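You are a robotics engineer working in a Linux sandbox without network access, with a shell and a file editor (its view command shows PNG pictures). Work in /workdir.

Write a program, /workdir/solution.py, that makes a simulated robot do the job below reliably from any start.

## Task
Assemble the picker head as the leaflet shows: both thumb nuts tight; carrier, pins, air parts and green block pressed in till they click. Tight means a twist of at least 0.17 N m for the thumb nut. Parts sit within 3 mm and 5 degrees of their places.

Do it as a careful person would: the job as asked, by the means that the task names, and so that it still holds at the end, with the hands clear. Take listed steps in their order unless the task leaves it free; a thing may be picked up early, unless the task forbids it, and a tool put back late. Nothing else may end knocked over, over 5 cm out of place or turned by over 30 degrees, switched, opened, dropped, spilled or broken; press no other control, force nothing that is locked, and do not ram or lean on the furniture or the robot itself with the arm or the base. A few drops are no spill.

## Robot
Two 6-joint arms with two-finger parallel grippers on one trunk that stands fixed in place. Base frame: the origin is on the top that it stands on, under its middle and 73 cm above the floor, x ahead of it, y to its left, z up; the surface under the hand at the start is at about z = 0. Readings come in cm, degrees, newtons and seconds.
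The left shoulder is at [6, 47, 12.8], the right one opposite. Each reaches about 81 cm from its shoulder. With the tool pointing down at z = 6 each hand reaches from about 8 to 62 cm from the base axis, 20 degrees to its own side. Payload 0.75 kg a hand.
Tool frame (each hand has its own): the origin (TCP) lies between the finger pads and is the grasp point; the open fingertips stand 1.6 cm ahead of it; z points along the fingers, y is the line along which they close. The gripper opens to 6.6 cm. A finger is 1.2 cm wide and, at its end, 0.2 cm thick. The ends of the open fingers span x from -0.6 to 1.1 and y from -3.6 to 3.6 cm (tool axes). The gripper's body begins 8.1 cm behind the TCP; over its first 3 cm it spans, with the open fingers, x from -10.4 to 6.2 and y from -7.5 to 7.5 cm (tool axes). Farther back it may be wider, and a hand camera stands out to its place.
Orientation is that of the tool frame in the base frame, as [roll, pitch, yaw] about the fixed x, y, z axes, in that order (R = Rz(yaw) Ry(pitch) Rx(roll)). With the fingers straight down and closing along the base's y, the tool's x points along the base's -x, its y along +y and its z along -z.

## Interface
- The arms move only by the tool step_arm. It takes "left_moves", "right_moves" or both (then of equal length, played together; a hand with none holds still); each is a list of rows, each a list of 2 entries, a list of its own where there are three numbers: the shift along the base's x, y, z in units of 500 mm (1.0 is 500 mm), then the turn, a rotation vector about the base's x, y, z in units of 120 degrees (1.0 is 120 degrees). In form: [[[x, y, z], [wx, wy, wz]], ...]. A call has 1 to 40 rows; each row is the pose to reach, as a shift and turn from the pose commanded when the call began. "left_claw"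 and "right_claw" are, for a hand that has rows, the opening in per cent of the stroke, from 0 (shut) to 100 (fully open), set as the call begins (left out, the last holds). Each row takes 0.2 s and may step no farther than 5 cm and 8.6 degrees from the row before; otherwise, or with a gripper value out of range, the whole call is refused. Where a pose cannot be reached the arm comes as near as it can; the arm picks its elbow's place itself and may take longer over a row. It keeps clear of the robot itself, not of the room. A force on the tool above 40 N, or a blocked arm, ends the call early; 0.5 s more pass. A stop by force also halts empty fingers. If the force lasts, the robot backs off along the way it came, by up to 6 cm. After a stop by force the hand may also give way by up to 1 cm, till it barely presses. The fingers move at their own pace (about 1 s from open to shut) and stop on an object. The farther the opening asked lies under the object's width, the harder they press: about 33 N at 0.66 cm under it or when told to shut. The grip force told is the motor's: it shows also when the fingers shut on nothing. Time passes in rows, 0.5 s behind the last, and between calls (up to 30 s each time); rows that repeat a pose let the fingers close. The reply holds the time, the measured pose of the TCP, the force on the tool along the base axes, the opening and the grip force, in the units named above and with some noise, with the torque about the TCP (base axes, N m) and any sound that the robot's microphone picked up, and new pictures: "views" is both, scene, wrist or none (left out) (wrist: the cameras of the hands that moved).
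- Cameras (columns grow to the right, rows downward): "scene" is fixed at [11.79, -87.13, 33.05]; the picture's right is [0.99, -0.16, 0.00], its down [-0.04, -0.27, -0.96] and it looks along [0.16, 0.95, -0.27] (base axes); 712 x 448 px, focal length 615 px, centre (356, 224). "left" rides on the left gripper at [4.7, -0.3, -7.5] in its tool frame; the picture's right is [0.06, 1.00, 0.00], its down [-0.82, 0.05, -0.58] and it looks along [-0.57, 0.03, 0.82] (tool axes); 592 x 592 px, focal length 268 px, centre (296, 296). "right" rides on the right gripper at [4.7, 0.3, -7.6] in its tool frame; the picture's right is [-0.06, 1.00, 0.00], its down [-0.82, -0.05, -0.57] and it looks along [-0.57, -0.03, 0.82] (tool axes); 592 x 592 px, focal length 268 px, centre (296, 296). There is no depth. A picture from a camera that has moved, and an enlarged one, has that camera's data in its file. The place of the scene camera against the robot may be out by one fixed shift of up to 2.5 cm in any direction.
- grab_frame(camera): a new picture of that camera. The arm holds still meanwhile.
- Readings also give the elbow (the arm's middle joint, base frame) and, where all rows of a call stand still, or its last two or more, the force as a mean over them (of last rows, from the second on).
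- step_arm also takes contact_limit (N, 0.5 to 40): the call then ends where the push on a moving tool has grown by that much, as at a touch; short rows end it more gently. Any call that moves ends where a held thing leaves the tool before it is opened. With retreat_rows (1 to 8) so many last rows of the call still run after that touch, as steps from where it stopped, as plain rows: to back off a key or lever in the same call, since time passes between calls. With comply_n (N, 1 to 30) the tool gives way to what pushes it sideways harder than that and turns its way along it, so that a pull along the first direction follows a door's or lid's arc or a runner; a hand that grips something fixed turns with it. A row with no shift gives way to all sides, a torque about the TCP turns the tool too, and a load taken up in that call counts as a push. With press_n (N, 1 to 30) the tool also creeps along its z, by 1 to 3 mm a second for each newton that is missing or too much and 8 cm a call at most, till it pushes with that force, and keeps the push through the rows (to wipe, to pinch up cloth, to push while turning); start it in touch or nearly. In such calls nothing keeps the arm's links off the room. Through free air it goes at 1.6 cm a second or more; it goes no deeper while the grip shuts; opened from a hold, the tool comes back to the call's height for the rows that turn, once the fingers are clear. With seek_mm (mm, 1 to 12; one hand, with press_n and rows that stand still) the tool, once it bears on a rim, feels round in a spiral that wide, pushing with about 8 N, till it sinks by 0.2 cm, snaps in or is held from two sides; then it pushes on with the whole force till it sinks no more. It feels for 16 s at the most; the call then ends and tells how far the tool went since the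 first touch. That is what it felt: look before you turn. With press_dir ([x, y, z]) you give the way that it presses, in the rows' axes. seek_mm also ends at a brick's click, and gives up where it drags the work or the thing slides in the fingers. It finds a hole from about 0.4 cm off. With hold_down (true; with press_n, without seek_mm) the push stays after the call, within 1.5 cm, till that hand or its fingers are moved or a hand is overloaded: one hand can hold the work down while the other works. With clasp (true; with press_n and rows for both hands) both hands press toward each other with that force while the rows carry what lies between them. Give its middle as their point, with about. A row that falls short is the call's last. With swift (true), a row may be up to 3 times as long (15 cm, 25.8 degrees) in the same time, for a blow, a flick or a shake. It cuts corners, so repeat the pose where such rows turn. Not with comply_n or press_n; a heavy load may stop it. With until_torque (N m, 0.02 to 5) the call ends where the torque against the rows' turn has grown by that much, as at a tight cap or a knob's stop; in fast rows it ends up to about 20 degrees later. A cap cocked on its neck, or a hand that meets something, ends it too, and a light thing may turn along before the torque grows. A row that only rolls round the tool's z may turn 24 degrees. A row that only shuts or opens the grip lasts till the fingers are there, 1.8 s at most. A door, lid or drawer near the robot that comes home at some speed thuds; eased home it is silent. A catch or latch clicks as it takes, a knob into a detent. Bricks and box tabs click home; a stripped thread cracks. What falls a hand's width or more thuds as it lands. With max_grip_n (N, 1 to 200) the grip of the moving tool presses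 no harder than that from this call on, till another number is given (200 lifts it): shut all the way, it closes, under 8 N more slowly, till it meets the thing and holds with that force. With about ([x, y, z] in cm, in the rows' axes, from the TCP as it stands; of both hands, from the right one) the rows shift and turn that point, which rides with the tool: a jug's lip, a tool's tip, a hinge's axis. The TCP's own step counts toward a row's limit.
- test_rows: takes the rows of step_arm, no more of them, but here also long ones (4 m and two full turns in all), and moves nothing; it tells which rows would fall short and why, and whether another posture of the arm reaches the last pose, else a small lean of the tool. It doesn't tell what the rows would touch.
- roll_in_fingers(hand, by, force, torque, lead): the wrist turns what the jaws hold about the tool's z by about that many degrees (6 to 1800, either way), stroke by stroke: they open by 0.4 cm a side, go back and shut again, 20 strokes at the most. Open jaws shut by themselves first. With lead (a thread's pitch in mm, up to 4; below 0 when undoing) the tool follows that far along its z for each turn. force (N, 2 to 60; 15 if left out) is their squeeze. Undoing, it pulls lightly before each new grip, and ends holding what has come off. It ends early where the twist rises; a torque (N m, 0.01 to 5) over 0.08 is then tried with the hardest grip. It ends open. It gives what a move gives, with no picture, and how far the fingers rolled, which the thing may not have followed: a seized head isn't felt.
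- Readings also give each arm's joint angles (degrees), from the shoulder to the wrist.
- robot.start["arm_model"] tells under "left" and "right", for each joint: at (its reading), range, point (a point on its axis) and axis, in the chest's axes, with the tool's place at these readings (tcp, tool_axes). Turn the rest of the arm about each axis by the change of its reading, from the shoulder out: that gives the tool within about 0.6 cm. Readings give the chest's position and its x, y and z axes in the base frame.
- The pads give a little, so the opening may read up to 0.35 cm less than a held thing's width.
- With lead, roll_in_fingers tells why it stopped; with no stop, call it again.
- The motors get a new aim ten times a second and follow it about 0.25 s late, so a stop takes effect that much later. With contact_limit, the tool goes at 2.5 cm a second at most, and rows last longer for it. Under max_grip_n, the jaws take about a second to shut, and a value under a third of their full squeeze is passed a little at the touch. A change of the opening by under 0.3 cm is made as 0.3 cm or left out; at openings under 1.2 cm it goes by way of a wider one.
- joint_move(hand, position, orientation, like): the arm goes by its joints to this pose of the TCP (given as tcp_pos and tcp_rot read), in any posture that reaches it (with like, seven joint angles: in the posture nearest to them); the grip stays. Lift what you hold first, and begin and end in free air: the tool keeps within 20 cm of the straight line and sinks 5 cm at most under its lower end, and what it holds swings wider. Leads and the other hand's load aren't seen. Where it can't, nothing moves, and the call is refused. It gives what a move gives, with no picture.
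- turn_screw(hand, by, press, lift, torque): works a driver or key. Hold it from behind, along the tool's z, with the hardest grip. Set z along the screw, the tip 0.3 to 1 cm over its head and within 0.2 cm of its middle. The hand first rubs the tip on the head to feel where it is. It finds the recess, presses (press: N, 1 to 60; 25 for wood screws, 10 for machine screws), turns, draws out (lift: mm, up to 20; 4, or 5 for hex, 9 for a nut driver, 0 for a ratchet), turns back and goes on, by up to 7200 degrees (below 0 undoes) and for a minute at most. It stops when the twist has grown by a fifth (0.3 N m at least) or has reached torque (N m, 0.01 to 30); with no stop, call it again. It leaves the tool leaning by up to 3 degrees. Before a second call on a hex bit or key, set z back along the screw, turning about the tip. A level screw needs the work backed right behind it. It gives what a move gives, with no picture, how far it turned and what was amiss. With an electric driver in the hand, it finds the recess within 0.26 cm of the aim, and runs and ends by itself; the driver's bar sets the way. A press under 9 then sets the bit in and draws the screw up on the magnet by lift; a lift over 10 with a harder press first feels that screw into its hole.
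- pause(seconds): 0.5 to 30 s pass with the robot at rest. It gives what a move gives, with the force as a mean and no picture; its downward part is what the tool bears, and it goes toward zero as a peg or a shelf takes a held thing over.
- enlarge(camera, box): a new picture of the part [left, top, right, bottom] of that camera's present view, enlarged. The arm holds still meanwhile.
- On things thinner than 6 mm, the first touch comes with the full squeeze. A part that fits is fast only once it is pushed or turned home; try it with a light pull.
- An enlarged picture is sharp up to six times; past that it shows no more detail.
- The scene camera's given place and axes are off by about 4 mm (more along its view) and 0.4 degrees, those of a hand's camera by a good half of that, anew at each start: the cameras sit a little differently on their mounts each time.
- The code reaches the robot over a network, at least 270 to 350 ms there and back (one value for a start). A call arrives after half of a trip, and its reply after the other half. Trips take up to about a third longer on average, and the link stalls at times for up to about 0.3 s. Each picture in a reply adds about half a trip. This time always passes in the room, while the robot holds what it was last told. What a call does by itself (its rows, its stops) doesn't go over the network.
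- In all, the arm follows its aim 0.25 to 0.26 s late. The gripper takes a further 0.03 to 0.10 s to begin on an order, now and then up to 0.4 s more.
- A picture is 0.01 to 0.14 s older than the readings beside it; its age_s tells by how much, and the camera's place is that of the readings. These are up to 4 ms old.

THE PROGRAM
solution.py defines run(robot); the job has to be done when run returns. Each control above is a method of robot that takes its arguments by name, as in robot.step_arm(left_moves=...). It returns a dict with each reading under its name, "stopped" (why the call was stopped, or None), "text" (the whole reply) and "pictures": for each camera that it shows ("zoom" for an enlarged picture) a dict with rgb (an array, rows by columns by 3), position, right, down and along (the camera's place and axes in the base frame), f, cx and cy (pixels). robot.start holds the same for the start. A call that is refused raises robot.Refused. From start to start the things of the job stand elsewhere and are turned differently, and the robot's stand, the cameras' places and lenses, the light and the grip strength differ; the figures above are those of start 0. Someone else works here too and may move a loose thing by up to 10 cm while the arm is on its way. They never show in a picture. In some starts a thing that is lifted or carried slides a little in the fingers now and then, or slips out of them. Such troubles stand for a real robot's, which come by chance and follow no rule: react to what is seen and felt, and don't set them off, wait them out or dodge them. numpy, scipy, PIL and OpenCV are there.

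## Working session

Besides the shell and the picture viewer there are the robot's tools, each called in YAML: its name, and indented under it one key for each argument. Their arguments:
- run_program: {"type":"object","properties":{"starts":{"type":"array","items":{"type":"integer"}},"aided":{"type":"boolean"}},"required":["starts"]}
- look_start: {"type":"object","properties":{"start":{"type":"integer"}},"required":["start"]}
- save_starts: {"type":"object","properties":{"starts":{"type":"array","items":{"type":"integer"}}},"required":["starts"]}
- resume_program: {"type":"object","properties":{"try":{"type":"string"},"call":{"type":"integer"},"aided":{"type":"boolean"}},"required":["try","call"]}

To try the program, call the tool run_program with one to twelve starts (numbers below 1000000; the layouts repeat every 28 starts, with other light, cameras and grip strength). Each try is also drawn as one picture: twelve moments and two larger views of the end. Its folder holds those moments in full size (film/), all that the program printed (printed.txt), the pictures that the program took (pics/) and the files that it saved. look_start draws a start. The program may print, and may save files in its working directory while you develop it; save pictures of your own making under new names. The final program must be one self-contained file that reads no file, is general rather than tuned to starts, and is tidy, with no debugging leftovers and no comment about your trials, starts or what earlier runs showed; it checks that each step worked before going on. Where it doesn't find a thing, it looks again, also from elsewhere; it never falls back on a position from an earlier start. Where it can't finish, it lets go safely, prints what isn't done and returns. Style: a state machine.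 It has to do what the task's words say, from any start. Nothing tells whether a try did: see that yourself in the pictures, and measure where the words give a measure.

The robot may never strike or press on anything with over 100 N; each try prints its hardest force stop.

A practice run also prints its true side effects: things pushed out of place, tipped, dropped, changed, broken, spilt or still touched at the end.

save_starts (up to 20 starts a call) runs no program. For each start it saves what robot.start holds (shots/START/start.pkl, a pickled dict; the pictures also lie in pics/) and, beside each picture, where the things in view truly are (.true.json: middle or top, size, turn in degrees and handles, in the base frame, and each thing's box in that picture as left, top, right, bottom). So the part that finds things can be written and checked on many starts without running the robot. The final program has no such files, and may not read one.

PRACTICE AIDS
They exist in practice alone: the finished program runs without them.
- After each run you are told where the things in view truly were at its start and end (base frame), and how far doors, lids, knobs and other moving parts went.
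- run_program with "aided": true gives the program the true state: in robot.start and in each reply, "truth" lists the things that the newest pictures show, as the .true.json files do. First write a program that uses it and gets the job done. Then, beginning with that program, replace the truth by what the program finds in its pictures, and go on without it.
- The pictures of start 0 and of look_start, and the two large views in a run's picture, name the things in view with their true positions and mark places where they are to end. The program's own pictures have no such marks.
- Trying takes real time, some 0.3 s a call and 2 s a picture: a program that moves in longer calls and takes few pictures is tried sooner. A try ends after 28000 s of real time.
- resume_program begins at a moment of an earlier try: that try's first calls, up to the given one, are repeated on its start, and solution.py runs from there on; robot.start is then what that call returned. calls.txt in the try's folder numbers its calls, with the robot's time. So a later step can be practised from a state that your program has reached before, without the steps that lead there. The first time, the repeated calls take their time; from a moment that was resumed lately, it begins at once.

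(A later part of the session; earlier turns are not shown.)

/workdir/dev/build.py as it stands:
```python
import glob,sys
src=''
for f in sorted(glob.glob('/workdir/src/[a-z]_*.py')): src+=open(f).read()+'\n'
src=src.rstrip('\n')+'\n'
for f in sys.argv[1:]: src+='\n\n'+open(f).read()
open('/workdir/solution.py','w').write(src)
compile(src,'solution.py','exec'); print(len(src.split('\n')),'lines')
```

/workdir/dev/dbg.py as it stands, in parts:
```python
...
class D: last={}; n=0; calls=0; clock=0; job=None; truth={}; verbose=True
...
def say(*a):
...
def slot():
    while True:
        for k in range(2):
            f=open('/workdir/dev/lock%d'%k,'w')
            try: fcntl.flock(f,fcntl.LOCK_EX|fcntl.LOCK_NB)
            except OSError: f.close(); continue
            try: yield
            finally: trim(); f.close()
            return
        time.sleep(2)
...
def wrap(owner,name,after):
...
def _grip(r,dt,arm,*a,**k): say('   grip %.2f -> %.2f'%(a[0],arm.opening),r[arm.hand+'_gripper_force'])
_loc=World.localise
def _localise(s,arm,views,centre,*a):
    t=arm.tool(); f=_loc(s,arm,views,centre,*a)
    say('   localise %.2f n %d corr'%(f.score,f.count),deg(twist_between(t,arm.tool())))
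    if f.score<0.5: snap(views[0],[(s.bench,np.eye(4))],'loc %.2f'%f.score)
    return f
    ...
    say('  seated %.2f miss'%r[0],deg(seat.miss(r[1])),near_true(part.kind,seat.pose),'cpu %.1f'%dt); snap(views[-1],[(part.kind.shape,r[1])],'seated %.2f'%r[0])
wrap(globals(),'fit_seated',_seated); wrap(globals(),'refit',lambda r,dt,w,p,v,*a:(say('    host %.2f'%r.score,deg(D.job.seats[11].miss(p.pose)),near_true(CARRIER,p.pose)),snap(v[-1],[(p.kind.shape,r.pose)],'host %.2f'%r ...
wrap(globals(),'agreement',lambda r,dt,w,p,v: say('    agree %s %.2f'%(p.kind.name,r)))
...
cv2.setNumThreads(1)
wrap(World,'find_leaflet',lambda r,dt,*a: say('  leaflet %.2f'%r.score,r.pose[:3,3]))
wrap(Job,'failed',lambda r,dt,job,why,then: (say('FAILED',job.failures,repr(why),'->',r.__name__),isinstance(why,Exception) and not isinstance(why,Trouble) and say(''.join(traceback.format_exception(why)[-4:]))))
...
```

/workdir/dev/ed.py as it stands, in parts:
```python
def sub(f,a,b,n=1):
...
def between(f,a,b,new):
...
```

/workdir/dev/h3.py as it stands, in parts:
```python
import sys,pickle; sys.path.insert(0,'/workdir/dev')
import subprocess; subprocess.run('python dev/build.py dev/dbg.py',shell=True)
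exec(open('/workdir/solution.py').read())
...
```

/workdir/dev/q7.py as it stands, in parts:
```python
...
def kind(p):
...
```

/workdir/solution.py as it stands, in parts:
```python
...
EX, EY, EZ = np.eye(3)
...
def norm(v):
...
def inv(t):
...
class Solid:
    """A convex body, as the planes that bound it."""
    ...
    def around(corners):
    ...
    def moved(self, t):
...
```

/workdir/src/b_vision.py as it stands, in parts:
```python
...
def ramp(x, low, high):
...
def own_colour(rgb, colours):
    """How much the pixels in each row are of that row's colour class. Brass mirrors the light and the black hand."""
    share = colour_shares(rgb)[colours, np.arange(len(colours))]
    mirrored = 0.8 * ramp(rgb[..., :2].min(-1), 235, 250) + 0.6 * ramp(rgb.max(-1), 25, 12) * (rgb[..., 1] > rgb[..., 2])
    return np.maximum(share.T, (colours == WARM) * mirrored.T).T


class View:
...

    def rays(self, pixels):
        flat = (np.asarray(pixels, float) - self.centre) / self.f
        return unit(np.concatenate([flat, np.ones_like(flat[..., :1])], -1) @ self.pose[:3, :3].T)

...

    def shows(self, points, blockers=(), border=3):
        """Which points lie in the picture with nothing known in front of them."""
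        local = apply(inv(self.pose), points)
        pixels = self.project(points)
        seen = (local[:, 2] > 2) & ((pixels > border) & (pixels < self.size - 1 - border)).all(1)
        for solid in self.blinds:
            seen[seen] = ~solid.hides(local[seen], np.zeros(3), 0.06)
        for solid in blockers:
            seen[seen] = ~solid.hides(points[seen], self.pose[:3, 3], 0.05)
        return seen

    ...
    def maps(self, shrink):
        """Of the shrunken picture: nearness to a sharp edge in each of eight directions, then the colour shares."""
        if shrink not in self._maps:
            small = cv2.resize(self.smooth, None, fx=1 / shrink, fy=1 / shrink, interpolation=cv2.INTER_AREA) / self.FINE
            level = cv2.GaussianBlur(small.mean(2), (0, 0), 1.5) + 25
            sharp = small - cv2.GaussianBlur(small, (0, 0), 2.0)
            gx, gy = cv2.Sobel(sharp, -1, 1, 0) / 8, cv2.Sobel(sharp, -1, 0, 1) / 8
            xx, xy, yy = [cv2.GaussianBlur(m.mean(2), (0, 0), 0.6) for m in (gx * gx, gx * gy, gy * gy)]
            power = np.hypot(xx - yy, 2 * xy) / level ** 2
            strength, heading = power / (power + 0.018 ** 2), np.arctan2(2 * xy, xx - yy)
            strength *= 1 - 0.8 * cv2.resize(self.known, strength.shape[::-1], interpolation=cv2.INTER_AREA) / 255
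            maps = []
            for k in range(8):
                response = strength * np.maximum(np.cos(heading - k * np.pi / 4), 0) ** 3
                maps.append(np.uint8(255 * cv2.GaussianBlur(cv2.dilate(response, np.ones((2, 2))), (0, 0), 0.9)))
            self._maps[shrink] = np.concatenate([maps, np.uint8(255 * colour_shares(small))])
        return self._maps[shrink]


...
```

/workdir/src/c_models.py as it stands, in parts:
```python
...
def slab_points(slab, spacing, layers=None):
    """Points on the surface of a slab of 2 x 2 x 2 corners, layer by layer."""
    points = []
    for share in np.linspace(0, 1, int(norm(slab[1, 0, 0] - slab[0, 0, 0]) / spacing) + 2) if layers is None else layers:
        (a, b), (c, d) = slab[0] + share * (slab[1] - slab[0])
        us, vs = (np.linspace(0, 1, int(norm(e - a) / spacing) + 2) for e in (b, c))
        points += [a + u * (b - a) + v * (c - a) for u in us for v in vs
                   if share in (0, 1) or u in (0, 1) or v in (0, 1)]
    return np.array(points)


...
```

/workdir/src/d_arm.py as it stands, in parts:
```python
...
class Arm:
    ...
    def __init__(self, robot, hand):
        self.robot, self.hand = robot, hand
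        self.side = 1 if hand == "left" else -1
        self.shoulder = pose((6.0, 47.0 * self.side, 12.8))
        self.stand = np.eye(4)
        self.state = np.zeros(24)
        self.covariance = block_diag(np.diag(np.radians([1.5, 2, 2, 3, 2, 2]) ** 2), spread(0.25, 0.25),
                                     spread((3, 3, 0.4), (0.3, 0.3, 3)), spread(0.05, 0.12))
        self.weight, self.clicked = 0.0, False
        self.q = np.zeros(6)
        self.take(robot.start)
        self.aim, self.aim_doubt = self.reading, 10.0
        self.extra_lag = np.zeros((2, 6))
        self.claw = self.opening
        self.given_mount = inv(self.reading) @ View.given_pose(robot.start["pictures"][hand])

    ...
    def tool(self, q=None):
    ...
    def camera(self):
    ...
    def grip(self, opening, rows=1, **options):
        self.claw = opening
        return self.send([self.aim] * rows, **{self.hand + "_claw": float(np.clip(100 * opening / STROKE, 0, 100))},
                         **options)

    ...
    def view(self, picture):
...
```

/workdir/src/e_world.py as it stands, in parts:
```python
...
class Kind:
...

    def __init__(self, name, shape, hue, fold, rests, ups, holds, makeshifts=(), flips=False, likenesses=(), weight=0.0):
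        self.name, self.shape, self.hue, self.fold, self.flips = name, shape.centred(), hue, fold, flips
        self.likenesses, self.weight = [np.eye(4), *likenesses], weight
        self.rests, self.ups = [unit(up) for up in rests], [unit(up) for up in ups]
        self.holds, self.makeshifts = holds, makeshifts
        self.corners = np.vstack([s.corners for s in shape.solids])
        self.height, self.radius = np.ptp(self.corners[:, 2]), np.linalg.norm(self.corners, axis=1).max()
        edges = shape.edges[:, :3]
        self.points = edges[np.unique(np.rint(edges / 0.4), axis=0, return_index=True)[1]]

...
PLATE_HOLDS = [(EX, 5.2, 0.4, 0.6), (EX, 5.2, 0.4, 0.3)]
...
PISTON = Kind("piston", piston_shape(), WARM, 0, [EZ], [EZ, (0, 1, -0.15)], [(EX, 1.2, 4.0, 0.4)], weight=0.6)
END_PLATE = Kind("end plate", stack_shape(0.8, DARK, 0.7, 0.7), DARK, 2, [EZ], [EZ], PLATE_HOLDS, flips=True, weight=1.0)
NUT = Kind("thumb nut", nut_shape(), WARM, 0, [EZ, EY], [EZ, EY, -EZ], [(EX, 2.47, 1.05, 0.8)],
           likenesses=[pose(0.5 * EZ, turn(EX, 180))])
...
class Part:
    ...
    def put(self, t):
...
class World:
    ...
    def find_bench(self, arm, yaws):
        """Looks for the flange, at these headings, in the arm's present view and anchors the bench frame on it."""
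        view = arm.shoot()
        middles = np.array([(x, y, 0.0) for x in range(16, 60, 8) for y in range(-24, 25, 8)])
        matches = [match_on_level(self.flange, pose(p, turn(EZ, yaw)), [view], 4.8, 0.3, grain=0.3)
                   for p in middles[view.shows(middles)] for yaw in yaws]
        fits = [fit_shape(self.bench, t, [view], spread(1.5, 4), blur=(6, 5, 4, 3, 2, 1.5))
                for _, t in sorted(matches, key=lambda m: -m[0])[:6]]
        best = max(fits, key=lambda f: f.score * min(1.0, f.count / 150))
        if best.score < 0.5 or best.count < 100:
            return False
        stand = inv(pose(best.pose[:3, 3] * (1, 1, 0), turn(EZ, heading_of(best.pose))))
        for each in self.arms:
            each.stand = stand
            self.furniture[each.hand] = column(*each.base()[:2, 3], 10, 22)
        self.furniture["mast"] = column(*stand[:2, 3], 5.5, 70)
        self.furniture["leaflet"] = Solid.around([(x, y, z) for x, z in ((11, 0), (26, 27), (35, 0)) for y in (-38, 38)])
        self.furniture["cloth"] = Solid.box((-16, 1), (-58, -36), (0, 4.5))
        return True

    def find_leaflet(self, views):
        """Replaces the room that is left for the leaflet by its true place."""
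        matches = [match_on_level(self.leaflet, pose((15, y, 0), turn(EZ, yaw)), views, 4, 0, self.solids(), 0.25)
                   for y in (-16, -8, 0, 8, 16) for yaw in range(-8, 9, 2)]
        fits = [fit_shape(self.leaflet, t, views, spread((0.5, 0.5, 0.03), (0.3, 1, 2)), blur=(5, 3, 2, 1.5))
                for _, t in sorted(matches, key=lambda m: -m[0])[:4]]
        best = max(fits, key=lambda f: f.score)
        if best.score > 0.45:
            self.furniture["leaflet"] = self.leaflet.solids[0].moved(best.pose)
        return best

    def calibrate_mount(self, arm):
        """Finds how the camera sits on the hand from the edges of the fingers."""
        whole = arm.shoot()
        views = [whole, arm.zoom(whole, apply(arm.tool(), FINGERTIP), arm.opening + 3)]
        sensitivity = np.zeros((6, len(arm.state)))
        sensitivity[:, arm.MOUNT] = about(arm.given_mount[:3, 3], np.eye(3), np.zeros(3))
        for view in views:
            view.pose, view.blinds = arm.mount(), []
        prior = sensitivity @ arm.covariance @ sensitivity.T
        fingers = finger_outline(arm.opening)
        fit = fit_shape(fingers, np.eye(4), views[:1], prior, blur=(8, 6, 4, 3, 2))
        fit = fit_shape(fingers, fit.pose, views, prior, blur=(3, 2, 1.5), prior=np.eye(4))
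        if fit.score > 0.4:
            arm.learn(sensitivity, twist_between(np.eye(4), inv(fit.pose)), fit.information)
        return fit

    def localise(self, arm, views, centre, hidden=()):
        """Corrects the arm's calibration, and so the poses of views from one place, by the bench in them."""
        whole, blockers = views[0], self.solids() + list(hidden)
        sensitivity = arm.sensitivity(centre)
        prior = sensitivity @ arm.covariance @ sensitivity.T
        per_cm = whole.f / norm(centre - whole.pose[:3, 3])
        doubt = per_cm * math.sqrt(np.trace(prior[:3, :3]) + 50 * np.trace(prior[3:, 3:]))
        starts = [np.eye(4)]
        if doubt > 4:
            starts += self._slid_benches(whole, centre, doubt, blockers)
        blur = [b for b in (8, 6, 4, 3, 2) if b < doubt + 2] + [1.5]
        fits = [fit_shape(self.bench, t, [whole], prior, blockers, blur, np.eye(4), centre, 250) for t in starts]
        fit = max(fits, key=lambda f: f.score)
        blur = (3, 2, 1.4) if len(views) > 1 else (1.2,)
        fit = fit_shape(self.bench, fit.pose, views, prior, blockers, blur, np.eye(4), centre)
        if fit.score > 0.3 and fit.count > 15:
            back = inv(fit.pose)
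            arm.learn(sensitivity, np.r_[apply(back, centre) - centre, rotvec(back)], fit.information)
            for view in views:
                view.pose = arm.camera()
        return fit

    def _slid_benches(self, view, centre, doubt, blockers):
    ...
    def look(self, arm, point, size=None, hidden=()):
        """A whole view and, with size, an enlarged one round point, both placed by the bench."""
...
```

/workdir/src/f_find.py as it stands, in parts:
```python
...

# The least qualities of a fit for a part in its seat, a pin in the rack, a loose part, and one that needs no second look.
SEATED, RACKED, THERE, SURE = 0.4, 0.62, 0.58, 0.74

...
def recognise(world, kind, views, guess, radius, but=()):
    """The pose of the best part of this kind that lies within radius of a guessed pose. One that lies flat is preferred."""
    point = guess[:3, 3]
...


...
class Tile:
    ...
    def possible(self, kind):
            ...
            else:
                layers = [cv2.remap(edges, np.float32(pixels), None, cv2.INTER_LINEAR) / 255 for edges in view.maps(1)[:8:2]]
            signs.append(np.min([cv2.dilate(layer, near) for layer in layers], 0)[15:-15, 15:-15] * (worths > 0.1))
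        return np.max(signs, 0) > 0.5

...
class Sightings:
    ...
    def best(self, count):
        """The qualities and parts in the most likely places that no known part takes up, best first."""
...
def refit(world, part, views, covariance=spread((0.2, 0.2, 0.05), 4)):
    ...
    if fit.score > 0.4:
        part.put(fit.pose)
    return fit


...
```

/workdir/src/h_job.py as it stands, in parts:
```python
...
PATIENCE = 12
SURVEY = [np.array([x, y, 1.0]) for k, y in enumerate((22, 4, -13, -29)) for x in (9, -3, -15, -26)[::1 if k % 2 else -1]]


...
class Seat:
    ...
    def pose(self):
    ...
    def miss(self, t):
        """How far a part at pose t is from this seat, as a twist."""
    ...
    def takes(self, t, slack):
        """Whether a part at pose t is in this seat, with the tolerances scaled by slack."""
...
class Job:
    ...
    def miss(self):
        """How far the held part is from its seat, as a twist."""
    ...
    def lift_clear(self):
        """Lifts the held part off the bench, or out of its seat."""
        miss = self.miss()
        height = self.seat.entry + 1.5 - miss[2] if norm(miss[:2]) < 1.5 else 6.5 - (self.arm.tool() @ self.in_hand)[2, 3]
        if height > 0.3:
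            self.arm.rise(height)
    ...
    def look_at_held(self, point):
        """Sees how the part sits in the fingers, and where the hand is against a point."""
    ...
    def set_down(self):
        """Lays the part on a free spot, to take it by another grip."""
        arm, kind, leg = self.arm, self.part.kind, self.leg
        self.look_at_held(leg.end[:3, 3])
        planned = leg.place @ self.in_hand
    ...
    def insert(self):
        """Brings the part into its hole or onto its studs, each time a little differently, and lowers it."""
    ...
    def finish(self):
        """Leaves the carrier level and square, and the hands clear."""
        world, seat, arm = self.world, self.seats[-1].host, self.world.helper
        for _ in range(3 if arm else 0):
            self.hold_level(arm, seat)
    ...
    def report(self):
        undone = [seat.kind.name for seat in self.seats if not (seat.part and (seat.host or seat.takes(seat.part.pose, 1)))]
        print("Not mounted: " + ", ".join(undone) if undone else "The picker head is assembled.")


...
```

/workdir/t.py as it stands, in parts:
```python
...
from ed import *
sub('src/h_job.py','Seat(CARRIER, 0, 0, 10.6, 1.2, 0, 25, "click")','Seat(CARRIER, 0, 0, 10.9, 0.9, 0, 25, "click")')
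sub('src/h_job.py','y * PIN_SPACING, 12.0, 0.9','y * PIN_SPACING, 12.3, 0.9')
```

```bash
cd /workdir && cat src/g_plan.py
```

```text
# ----------------------------------------------------------------------------
# Planning: paths, viewpoints, and the grips that take a part to its place.
# ----------------------------------------------------------------------------

HOVER, BACK_OFF = 5.5, 4.5
SIGHT, TO_FINGERTIPS = unit((-0.16, 0, 0.99)), unit((-0.47, 0, 0.88))


def strain(q):
    """How awkward joint angles are: small in the middle of their range, infinite where there are none."""
    q = np.degrees(q)
    excess = np.stack([(55 - q[..., 2]) / 15, (28 - q[..., 4]) / 12, (q[..., 4] - 110) / 7, (q[..., 1] - 58) / 6,
                       (np.abs(q[..., 3]) - 110) / 30, (np.abs(q[..., 5]) - 150) / 12, (q[..., 2] - 155) / 10])
    return np.nan_to_num((np.maximum(excess, 0) ** 2).sum(0), nan=np.inf)


def tool_down(yaw, tilt=0.0):
    """The tool's axes; a positive tilt, about the closing direction, takes the camera's side down."""
    return turn(EZ, yaw) @ np.diag([-1.0, 1, -1]) @ turn(EY, -tilt)


def joint_path(arm, stops):
    path = []
    for a, b in zip(stops, stops[1:]):
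        count = math.ceil(max(np.abs(b - a).max() / 0.11, norm((arm.tool(a) - arm.tool(b))[:3, 3]) / 3.5, 1e-3))
        path += [a + (b - a) * (k + 1) / count for k in range(count)]
    return path


def raised(arm, tool, height):
    """Joint angles with the tool at this height at least, drawn toward the shoulder where the arm is too short."""
    inward = unit((arm.base() - tool)[:3, 3] * (1, 1, 0))
    for pull in range(20):
        q = arm.posture(shifted(tool, EZ * max(height - tool[2, 3], 0) + inward * pull))
        if q is not None and (q[2] > 0.55 or not pull):
            return [q]
    return []


def waypoints(arm, goal):
    """Joint angles that a path may go by: its two ends first, then postures over and beside them."""
    points = [arm.q, goal, arm.posture(arm.stand @ pose((28, 16 * arm.side, 22), tool_down(-60 * arm.side)))]
    for tool in (arm.tool(), arm.tool(goal)):
        for height in (9.5, 12, 15, 18, 22, 26):
            points += raised(arm, tool, height) if height > tool[2, 3] else []
        for shift in ((8, 0, 0), (16, 0, 0), (8, 10 * arm.side, 0), (0, 12 * arm.side, 0), (-8, 0, 0)):
            points += raised(arm, shifted(tool, shift), 16)
    return np.array(points)


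def clear_path(world, arm, goal, held=None, in_hand=None):
    """Joint angles from here to goal along which the hand, and the part that it holds, touch nothing; or None.

    Away from its ends the path stays high enough to pass over parts that are not where they were seen.
    """
    ends = [arm.tool()[:2, 3], arm.tool(goal)[:2, 3]]
    lowest = np.vstack([FINGERTIP, apply(in_hand, held.kind.points)]) if held else FINGERTIP[None]

    def room(q):
        tool = arm.tool(q)
        points = apply(tool, lowest)
        if points[:, 2].min() < min(7, 3 * min(norm(tool[:2, 3] - end) for end in ends)):
            return -np.inf
        least = world.hand_room(tool, arm.opening, [held])
        return min(least, world.room(points, 0.8, [held])) if held else least

    @functools.lru_cache(maxsize=None)
    def is_clear(a, b):
        steps = [stops[a]] + joint_path(arm, stops[[a, b]])
        halves = [(u + v) / 2 for u, v in zip(steps, steps[1:])]
        return all(room(q) >= enough for q in steps[:0:-3] + halves + steps[1:])

    enough, stops = min(1.5, room(arm.q) - 0.15, room(goal) - 0.15), waypoints(arm, goal)
    lengths = 0.05 + np.linalg.norm((stops[:, None] - stops) * (1, 1, 1, 0.4, 0.4, 0.3), axis=2)
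    while True:
        route, before = [1], dijkstra(lengths, indices=0, return_predecessors=True)[1]
        while route[0] > 0:
            route.insert(0, before[route[0]])
        if route[0] < 0:
            return None
        blocked = next(((a, b) for a, b in zip(route, route[1:]) if not is_clear(a, b)), None)
        if blocked is None:
            return joint_path(arm, stops[route])
        lengths[blocked] = np.inf


def viewpoints(world, arms, point, distance, avoid=(), slant=15):
    """Arms and tool poses from which the camera sees a point, best first.

    The line of sight leans about slant degrees from upright, and away from the directions in avoid.
    """
    axes = np.array([tool_down(yaw, tilt) for yaw in range(0, 360, 15) for tilt in range(-50, 41, 10)])
    options = []
    for arm in arms:
        tools = np.tile(np.eye(4), (len(axes), 1, 1))
        tools[:, :3, :3], tools[:, :3, 3] = axes, point - axes @ (arm.mount()[:3, 3] + distance * SIGHT)
        q, sight = arm.postures(tools), axes @ SIGHT
        costs = strain(q) + 0.25 * np.nan_to_num(np.abs(q - arm.q).max(1))
        costs += ((np.degrees(np.arccos(-sight[:, 2])) - slant) / 25) ** 2
        for direction in avoid:
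            costs += 2 * ramp(sight @ direction, 0.8, 0.98)
        options += [(cost, arm, tool) for cost, tool in zip(costs, tools) if cost < 8]
    for _, arm, tool in sorted(options, key=lambda option: option[0]):
        eye = apply(tool, arm.mount()[:3, 3])
        blockers = world.bench.solids + list(world.furniture.values())
        blockers += [s for s in world.solids() if norm(s.centre - point) > 2.5]
        if (tool[2, 3] > 7 and world.hand_room(tool, STROKE) > 1.5
                and not any(s.hides((point + 0.3 * EZ)[None], eye, 0.1)[0] for s in blockers if s.gap(point) > 0.3)):
            yield arm, tool


@functools.lru_cache(maxsize=None)
def grips_of(kind):
    """The tool's poses in a part's frame that hold it, one of each set of twins; their widths; which are makeshifts."""
    found = []
    for index, (closing, width, height, reach) in enumerate([*kind.holds, *kind.makeshifts]):
        makeshift = index >= len(kind.holds)
        angles = (0, 4, 8, *np.arange(15, 181, 7.5), 38, 41, 49, 52)
        if makeshift:
            angles = range(0, 1 if closing[2] and not kind.fold else 180, 15)
        for angle in angles:
            ahead = turn(closing, angle) @ (EX if closing[2] else -EZ)
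            for y in (closing, -closing):
                axes = np.array([cross(y, ahead), y, ahead]).T
                tip = FINGERTIP * (kind is not NUT, 1, 1)
                grip = pose(EZ * (height - kind.height / 2) + reach * ahead - axes @ tip, axes)
                points = apply(grip, hand_points(width)[0])
                if min(s.gap(points).min() for s in kind.shape.solids) > -0.13:
                    found.append((grip, width, makeshift))
    return [np.array(column) for column in zip(*found)]


def screw_stroke(arm, seat):
    """The tool's poses, 6 degrees apart, along the longest clockwise stroke that the arm can give a nut at its seat."""
    best = (-np.inf, None)
    _, _, height, reach = NUT.holds[0]
    for tilt in (0, -5, 5, -9, 9, -13, 13):
        axes = tool_down(0, tilt)
        grip = pose(EZ * (height - NUT.height / 2) + axes @ EZ * (reach - FINGERTIP[2]), axes)
        tools = np.array([seat @ pose(r=turn(EZ, -yaw)) @ grip for yaw in range(0, 540, 6)])
        q = arm.postures(lifted(tools, 0.7))
        good = (strain(q[1:]) < 2) & (np.abs(np.diff(q, axis=0)).max(1) < 0.2)
        for first in range(60):
            count = int(np.cumprod(good[first:first + 27]).sum())
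            merit = count - 0.3 * abs(tilt) - np.nan_to_num(abs(q[first + count // 2, 5]))
            if count >= 10 and merit > best[0]:
                best = merit, tools[first:first + count + 1]
    if best[1] is None:
        raise Trouble("the arm cannot turn it")
    return best[1]


def steadying_grip(world, arm, host):
    """The tool's pose that holds the carrier by two sides, lying low and coming from the arm's own side."""
    options = []
    for yaw in range(0, 360, 90):
        for lean in (82, 74, 66):
            axes = tool_down(yaw, -lean)
            tip = host.pose[:3, 3] + 0.4 * EZ - 0.3 * unit(axes[:, 2] * (1, 1, 0))
            tool = pose(tip - axes @ FINGERTIP, axes)
            cost = strain(arm.postures([tool, tool @ pose(-BACK_OFF * EZ)])).sum() + arm.side * axes[1, 2] - lean / 50
            if world.hand_room(tool, 5.6, [host]) > 0:
                options.append((cost, tool))
    cost, tool = min(options, key=lambda option: option[0], default=(np.inf, None))
    if cost > 8:
        raise Trouble("the carrier cannot be steadied")
    return tool


def upright_pose(world, part, tip, opening, travel):
    """An arm and an upright pose of its tool, with the fingertips at a point on a part and room to travel down."""
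    axes = [tool_down(yaw, tilt) for yaw in range(0, 360, 15) for tilt in (-16, -8, 0, 8, 16)]
    tools = np.array([pose(tip - r @ FINGERTIP, r) for r in axes])
    options = []
    for arm in world.free_arms():
        costs = strain(arm.postures(tools)) + strain(arm.postures(lifted(tools, 3))) + 30 * (1 + tools[:, 2, 2])
        options += [(cost, arm, tool) for cost, tool in zip(costs, tools) if cost < 10]
    for _, arm, tool in sorted(options, key=lambda option: option[0]):
        if world.hand_room(lifted(tool, -travel), opening, [part]) > 0:
            return arm, tool
    raise Trouble("the fingers have no room on it")


def free_spots(world, part):
    """Level places where a part can be laid down, the roomiest first."""
    ring = np.vstack([np.c_[circle(r, 12), np.full(12, 1.2)] for r in np.arange(0.5, part.kind.radius + 1, 0.7)])
    spots, chosen = [], []
    for x, y in itertools.product((-13.0, -10.0, -21.0, -25.0), np.arange(-27.0, 28, 3)):
        floors = world.floor(ring[:len(ring) // 2] + (x, y, 0))
        spot = np.array([x, y, floors[0]])
        if np.ptp(floors) < 0.1 and world.room(ring + spot, 0, [part], 6) > 1.1:
            near = min([norm((s.centre - spot)[:2]) - s.radius for s in world.solids([part])] + [8])
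            spots.append((near + 2 * (floors[0] > 0), spot))
    for _, spot in sorted(spots, key=lambda s: -s[0]):
        if len(chosen) < 8 and all(norm(spot - other) > 6.5 for other in chosen):
            chosen.append(spot)
    return chosen


def rolled(kind, t, direction):
    """The pose of a round part, rolled so that its x comes as near as it can to a direction."""
    y = cross(t[:3, 2], direction)
    if kind.fold or norm(y) < 0.1:
        return t
    return pose(t[:3, 3], np.array([cross(unit(y), t[:3, 2]), unit(y), t[:3, 2]]).T)


class Leg:
    """One carry: the tool's poses where an arm takes a part and leaves it, and the part's pose there."""

    def __init__(self, part, arm, pick, opening, width, place, end, final, cost):
        self.part, self.arm, self.pick, self.opening, self.width = part, arm, pick, opening, width
        self.place, self.end, self.final, self.cost = place, end, final, cost


class Planner:
    """Finds the cheapest chain of carries from where a part lies to its seat, setting it down on the way if need be.

    A station is a pose of the part: 0 is where it lies, 1 its seat, the others are free spots. An option is a grip by
    one arm at one station; options with the same key hold the part alike. Room is checked only for chosen options.
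    """

    def __init__(self, world, part, seat, set_down_cost, banned, holder=None):
        self.world, self.part, self.seat, self.banned = world, part, seat, banned
        self.set_down_cost = set_down_cost
        self.grips, self.widths, self.makeshift = grips_of(part.kind)
        self.stations, self.tools = [], np.zeros((0, 4, 4))
        self.station, self.key, self.cost = np.zeros(0, int), np.zeros(0, int), np.zeros(0)
        self.openings = {}
        if holder:
            self._add_held(holder)
        else:
            self._add([rolled(part.kind, part.pose, cross(EZ, part.pose[:3, 2]))], HOVER, 42)
        self._add([lifted(seat.pose, seat.drop)], seat.entry - seat.drop + 1.0, 6)
        at_seat = self.tools[self.station == 1]
        costs = (np.degrees(np.arccos(np.clip(-at_seat[:, 2, 2], -1, 1))) / seat.tilt) ** 2
        if part.kind.height > 1.3 * part.kind.radius:
            costs += 1.5 * ramp(-at_seat[:, 2, :3] @ TO_FINGERTIPS, 0.9, 0.97)
        self.cost[self.station == 1] += costs

    def _add_held(self, arm):
        """Makes the grip that an arm has on the part the only option at the first station."""
        tool = arm.tool()
        t = rolled(self.part.kind, self.part.pose, tool[:3, 1])
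        self.stations, self.tools, self.openings = [t], tool[None], {0: STROKE}
        self.station, self.cost = np.array([0]), np.array([0.0])
        self.key = np.array([2 * len(self.grips) + self.world.arms.index(arm)])
        self.grips, self.widths = np.r_[self.grips, [inv(t) @ tool]], np.r_[self.widths, arm.opening + 0.1]
        self.makeshift = np.r_[self.makeshift, False]

    def _add(self, poses, hover, skew_limit):
        """Adds stations that differ from the first one by a shift and a turn about the upright."""
        tools = poses[0] @ self.part.kind.twins()[:, None] @ self.grips
        grips = np.broadcast_to(np.arange(len(self.grips)), tools.shape[:2])
        usable = (tools[..., 2, 2] < -0.45) & (np.abs(tools[..., 2, 1]) < math.sin(math.radians(skew_limit)))
        tools, grips = tools[usable], grips[usable]
        points, wanted = hand_points(3.0)
        usable = (tools[:, 2, :3] @ points.T + tools[:, 2, 3:] - wanted).min(1) > -0.35
        tools, grips = tools[usable], grips[usable]
        costs = (np.arccos(np.clip(-tools[:, 2, 2], -1, 1)) / 1.0) ** 2 + (tools[:, 2, 1] / 0.35) ** 2
        costs += (9 if len(self.stations) == 1 else 2) * self.makeshift[grips]
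        tools = (np.array(poses) @ inv(poses[0]))[:, None] @ tools
        stations = len(self.stations) + np.arange(len(poses))
        self.stations += poses
        for arm in self.world.free_arms():
            over = arm.postures(lifted(tools, hover))
            total = costs + (0.5 + 0.25 * self.part.kind.weight) * (strain(arm.postures(tools)) + strain(over))
            if not stations[0]:
                total += 0.2 * np.minimum(np.nan_to_num(np.abs(over - arm.q).max(-1)), 1)
            rows, columns = np.nonzero(total < 9)
            self.tools = np.r_[self.tools, tools[rows, columns]]
            self.station = np.r_[self.station, stations[rows]]
            self.key = np.r_[self.key, 2 * grips[columns] + self.world.arms.index(arm)]
            self.cost = np.r_[self.cost, total[rows, columns]]

    def _add_spots(self):
        kind, spots = self.part.kind, free_spots(self.world, self.part)
        for up in kind.rests:
            axes = swing(up, EZ)
            height = -(kind.corners @ axes[2]).min()
            poses = [pose(spot + EZ * height, turn(EZ, yaw) @ axes) for spot in spots for yaw in kind.yaws(up, 20)]
            if poses:
                self._add(poses, HOVER, 6)

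    def _check(self, option):
        """Adds to an option's cost what its lack of room is worth, and chooses how wide the fingers open there."""
        tool, station, arm = self.tools[option], self.station[option], self.world.arms[self.key[option] % 2]
        width, choices = self.widths[self.key[option] // 2], []
        for margin, cost in ((0.7, 0),) if station == 1 else ((1.5, 0), (0.8, 0.5)):
            opening = min(width + margin, STROKE)
            room = self.world.hand_room(tool, opening, [self.part])
            choices.append((cost + (max(0.12 - room, 0) / 0.15) ** 2 if room > -0.5 else np.inf, opening))
        cost, self.openings[option] = min(choices)
        for hand, other in self.banned:
            cost += 2.5 * (hand == arm.hand and norm(twist_between(tool, other) * (0.5, 0.5, 0.5, 4, 4, 4)) < 1)
        self.cost[option] += cost

    def _cheapest(self):
        """The cost and the options of the cheapest chain."""
        def least(index, values, size):
            table = np.full(size, np.inf)
            np.minimum.at(table, index, values)
            return table

        taking = [np.where(self.station == 0, self.cost, np.inf)]
        leaving = []
        for _ in range(4 if len(self.stations) > 2 else 1):
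            leaving.append(self.cost + least(self.key, taking[-1], 2 * len(self.grips))[self.key])
            lying = least(self.station, leaving[-1], len(self.stations))[self.station]
            taking.append(np.where(self.station > 1, lying + self.set_down_cost + self.cost, np.inf))
        totals = [np.where(self.station == 1, costs, np.inf).min(initial=np.inf) for costs in leaving]
        chain, station = [], 1
        if np.isfinite(min(totals)):
            for leg in range(int(np.argmin(totals)), -1, -1):
                leave = np.where(self.station == station, leaving[leg], np.inf).argmin()
                take = np.where(self.key == self.key[leave], taking[leg], np.inf).argmin()
                chain, station = [take, leave] + chain, self.station[take]
        return min(totals), chain

    def _solve(self):
        while True:
            total, chain = self._cheapest()
            unchecked = [option for option in chain if option not in self.openings]
            if not unchecked:
                return total, chain
            for option in set(unchecked):
                self._check(option)

    def first_leg(self):
        """The first carry of the cheapest chain, or None."""
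        total, chain = self._solve()
        if total > self.set_down_cost + 1:
            self._add_spots()
            total, chain = self._solve()
        if not chain:
            return None
        take, leave = chain[:2]
        return Leg(self.part, self.world.arms[self.key[take] % 2], self.tools[take], self.openings[take],
                   self.widths[self.key[take] // 2], self.tools[leave], self.stations[self.station[leave]],
                   len(chain) == 2, total)
```

```bash
cd /workdir && cat > /tmp/e.py <<'EOF'
import sys; sys.path.insert(0,'/workdir/dev')
from ed import *
f='src/b_vision.py'
sub(f,'''    mirrored = 0.8 * ramp(rgb[..., :2].min(-1), 235, 250) + 0.6 * ramp(rgb.max(-1), 25, 12) * (rgb[..., 1] > rgb[..., 2])
''','''    mirrored = 0.8 * ramp(rgb[..., :2].min(-1), 235, 250)
    mirrored += 0.6 * ramp(rgb.max(-1), 25, 12) * (rgb[..., 1] > rgb[..., 2])
''')
sub(f,'''            small = cv2.resize(self.smooth, None, fx=1 / shrink, fy=1 / shrink, interpolation=cv2.INTER_AREA) / self.FINE
''','''            scale = 1 / shrink
            small = cv2.resize(self.smooth, None, fx=scale, fy=scale, interpolation=cv2.INTER_AREA) / self.FINE
''')
between(f,'    def rays(self, pixels):','    def shows(','')
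f='src/c_models.py'
sub(f,'''    points = []
    for share in np.linspace(0, 1, int(norm(slab[1, 0, 0] - slab[0, 0, 0]) / spacing) + 2) if layers is None else layers:
        (a, b), (c, d) =''','''    points = []
    if layers is None:
        layers = np.linspace(0, 1, int(norm(slab[1, 0, 0] - slab[0, 0, 0]) / spacing) + 2)
    for share in layers:
        (a, b), (c, _) =''')
f='src/d_arm.py'
sub(f,'        self.claw = self.opening\n','')
sub(f,'        self.claw = opening\n','')
f='src/e_world.py'
sub(f,'holds, makeshifts=(), flips=False, likenesses=(), weight=0.0):','holds, makeshifts=(), flips=False, likenesses=(), weight=0):')
sub(f,'DARK, 2, [EZ], [EZ], PLATE_HOLDS, flips=True, weight=1.0)','DARK, 2, [EZ], [EZ], PLATE_HOLDS,\n                 flips=True, weight=1.0)')
sub(f,'''        self.furniture["leaflet"] = Solid.around([(x, y, z) for x, z in ((11, 0), (26, 27), (35, 0)) for y in (-38, 38)])
''','''        self.furniture["leaflet"] = Solid.around([(x, y, z) for x, z in ((11, 0), (26, 27), (35, 0))
                                                  for y in (-38, 38)])
''')
sub(f,'''.moved(best.pose)
        return best
''','''.moved(best.pose)
''')
sub(f,'''inv(fit.pose)), fit.information)
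        return fit
''','''inv(fit.pose)), fit.information)
''')
sub(f,'''                view.pose = arm.camera()
        return fit
''','''                view.pose = arm.camera()
''')
f='src/f_find.py'
sub(f,'''# The least qualities of a fit for a part in its seat, a pin in the rack, a loose part, and one that needs no second look.
''','''# The least quality of a fit for a seated part, a pin in the rack, a loose part, and one that needs no second look.
''')
sub(f,'''"""The pose of the best part of this kind that lies within radius of a guessed pose. One that lies flat is preferred."""''',
 '''"""The pose of the best part of this kind within radius of a guessed pose. One that lies flat is preferred."""''')
sub(f,'''                layers = [cv2.remap(edges, np.float32(pixels), None, cv2.INTER_LINEAR) / 255 for edges in view.maps(1)[:8:2]]
''','''                layers = [cv2.remap(edges, np.float32(pixels), None, cv2.INTER_LINEAR) / 255
                          for edges in view.maps(1)[:8:2]]
''')
sub(f,'''        part.put(fit.pose)
    return fit
''','''        part.put(fit.pose)
''')
f='src/h_job.py'
sub(f,'''SURVEY = [np.array([x, y, 1.0]) for k, y in enumerate((22, 4, -13, -29)) for x in (9, -3, -15, -26)[::1 if k % 2 else -1]]
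''','''SURVEY = [np.array([x, y, 1.0]) for row, y in enumerate((22, 4, -13, -29))
          for x in (9, -3, -15, -26)[::1 if row % 2 else -1]]
''')
sub(f,'''        miss = self.miss()
        height = self.seat.entry + 1.5 - miss[2] if norm(miss[:2]) < 1.5 else 6.5 - (self.arm.tool() @ self.in_hand)[2, 3]
''','''        miss, held = self.miss(), self.arm.tool() @ self.in_hand
        height = self.seat.entry + 1.5 - miss[2] if norm(miss[:2]) < 1.5 else 6.5 - held[2, 3]
''')
sub(f,'''        undone = [seat.kind.name for seat in self.seats if not (seat.part and (seat.host or seat.takes(seat.part.pose, 1)))]
''','''        undone = [seat.kind.name for seat in self.seats
                  if not (seat.part and (seat.host or seat.takes(seat.part.pose, 1)))]
''')
sub(f,'        arm, kind, leg = self.arm, self.part.kind, self.leg\n        self.look_at_held(leg.end','        kind, leg = self.part.kind, self.leg\n        self.look_at_held(leg.end')
sub(f,'        world, seat, arm = self.world, self.seats[-1].host, self.world.helper\n','        seat, arm = self.seats[-1].host, self.world.helper\n')
f='dev/dbg.py'
sub(f,"_loc=World.localise\n","wrap(globals(),'fit_shape',lambda r,*a,**k: setattr(D,'fit',r))\n_loc=World.localise\n")
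sub(f,"f=_loc(s,arm,views,centre,*a)","_loc(s,arm,views,centre,*a); f=D.fit")
sub(f,"say('    host %.2f'%r.score,","say('    host %.2f'%D.fit.score,")
sub(f,"[(p.kind.shape,r.pose)],'host %.2f'%r.score)","[(p.kind.shape,p.pose)],'host %.2f'%D.fit.score)")
sub(f,"lambda r,dt,*a: say('  leaflet %.2f'%r.score,r.pose[:3,3])","lambda r,dt,w,*a: say('  leaflet',w.furniture['leaflet'].centre)")
EOF
cp -r src /tmp/src_bak; python /tmp/e.py; python dev/build.py; awk 'length>120{print FILENAME": "FNR": "length}' src/*.py; python /tmp/unused.py; grep -n "rays\|on_level(" solution.py | head; grep -n "\.claw" dev/*.py | head; grep -n "refit(\|localise(\|calibrate_mount(\|find_leaflet(" solution.py; python -c "
import time;t=time.time();exec(open('solution.py').read());print(time.time()-t)"
```

```text
2621 lines
569:def match_on_level(shape, t, views, radius, colour_weight, blockers=(), grain=0.13):
707:    """Both fingers, each as a wedge and its root: arrays of 2 x 2 x 2 corners."""
1250:        matches = [match_on_level(self.flange, pose(p, turn(EZ, yaw)), [view], 4.8, 0.3, grain=0.3)
1269:        matches = [match_on_level(self.leaflet, pose((15, y, 0), turn(EZ, yaw)), views, 4, 0, self.solids(), 0.25)
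1359:            best = max((match_on_level(kind.shape, u, views, 0.5, 0.25, blockers, grain) for u in trials),
1374:            matches.append(match_on_level(kind.shape, t, views, radius, 0.25, blockers, grain))
1410:            starts.append(match_on_level(kind.shape, tipped, views, 0.6, 0.25, blockers, grain)[1])
1267:    def find_leaflet(self, views):
1277:    def calibrate_mount(self, arm):
1292:    def localise(self, arm, views, centre, hidden=()):
1329:        self.localise(arm, views, point, hidden)
1607:def refit(world, part, views, covariance=spread((0.2, 0.2, 0.05), 4)):
2160:                self.world.calibrate_mount(arm)
2167:        world.find_leaflet(views)
2226:            refit(world, part, world.look(arm, part.pose[:3, 3], 8))
2237:            refit(world, part, world.look(arm, part.pose[:3, 3], 8))
2256:            refit(world, part, world.look(arm, part.pose[:3, 3], 8))
2330:            refit(world, self.seat.host.part, views, spread((0.1, 0.1, 0.03), (0.3, 0.3, 0.5)))
2.0750539302825928
```

```bash
cd /workdir && python dev/build.py dev/dbg.py && df -h /workdir | tail -1 && du -sh runs && free -m
```

```text
2790 lines
/dev/vda        252G   11G   71G  13% /
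8.6G	runs
               total        used        free      shared  buff/cache   available
Mem:            3984         393        3410          13         433        3591
Swap:              0           0           0
```

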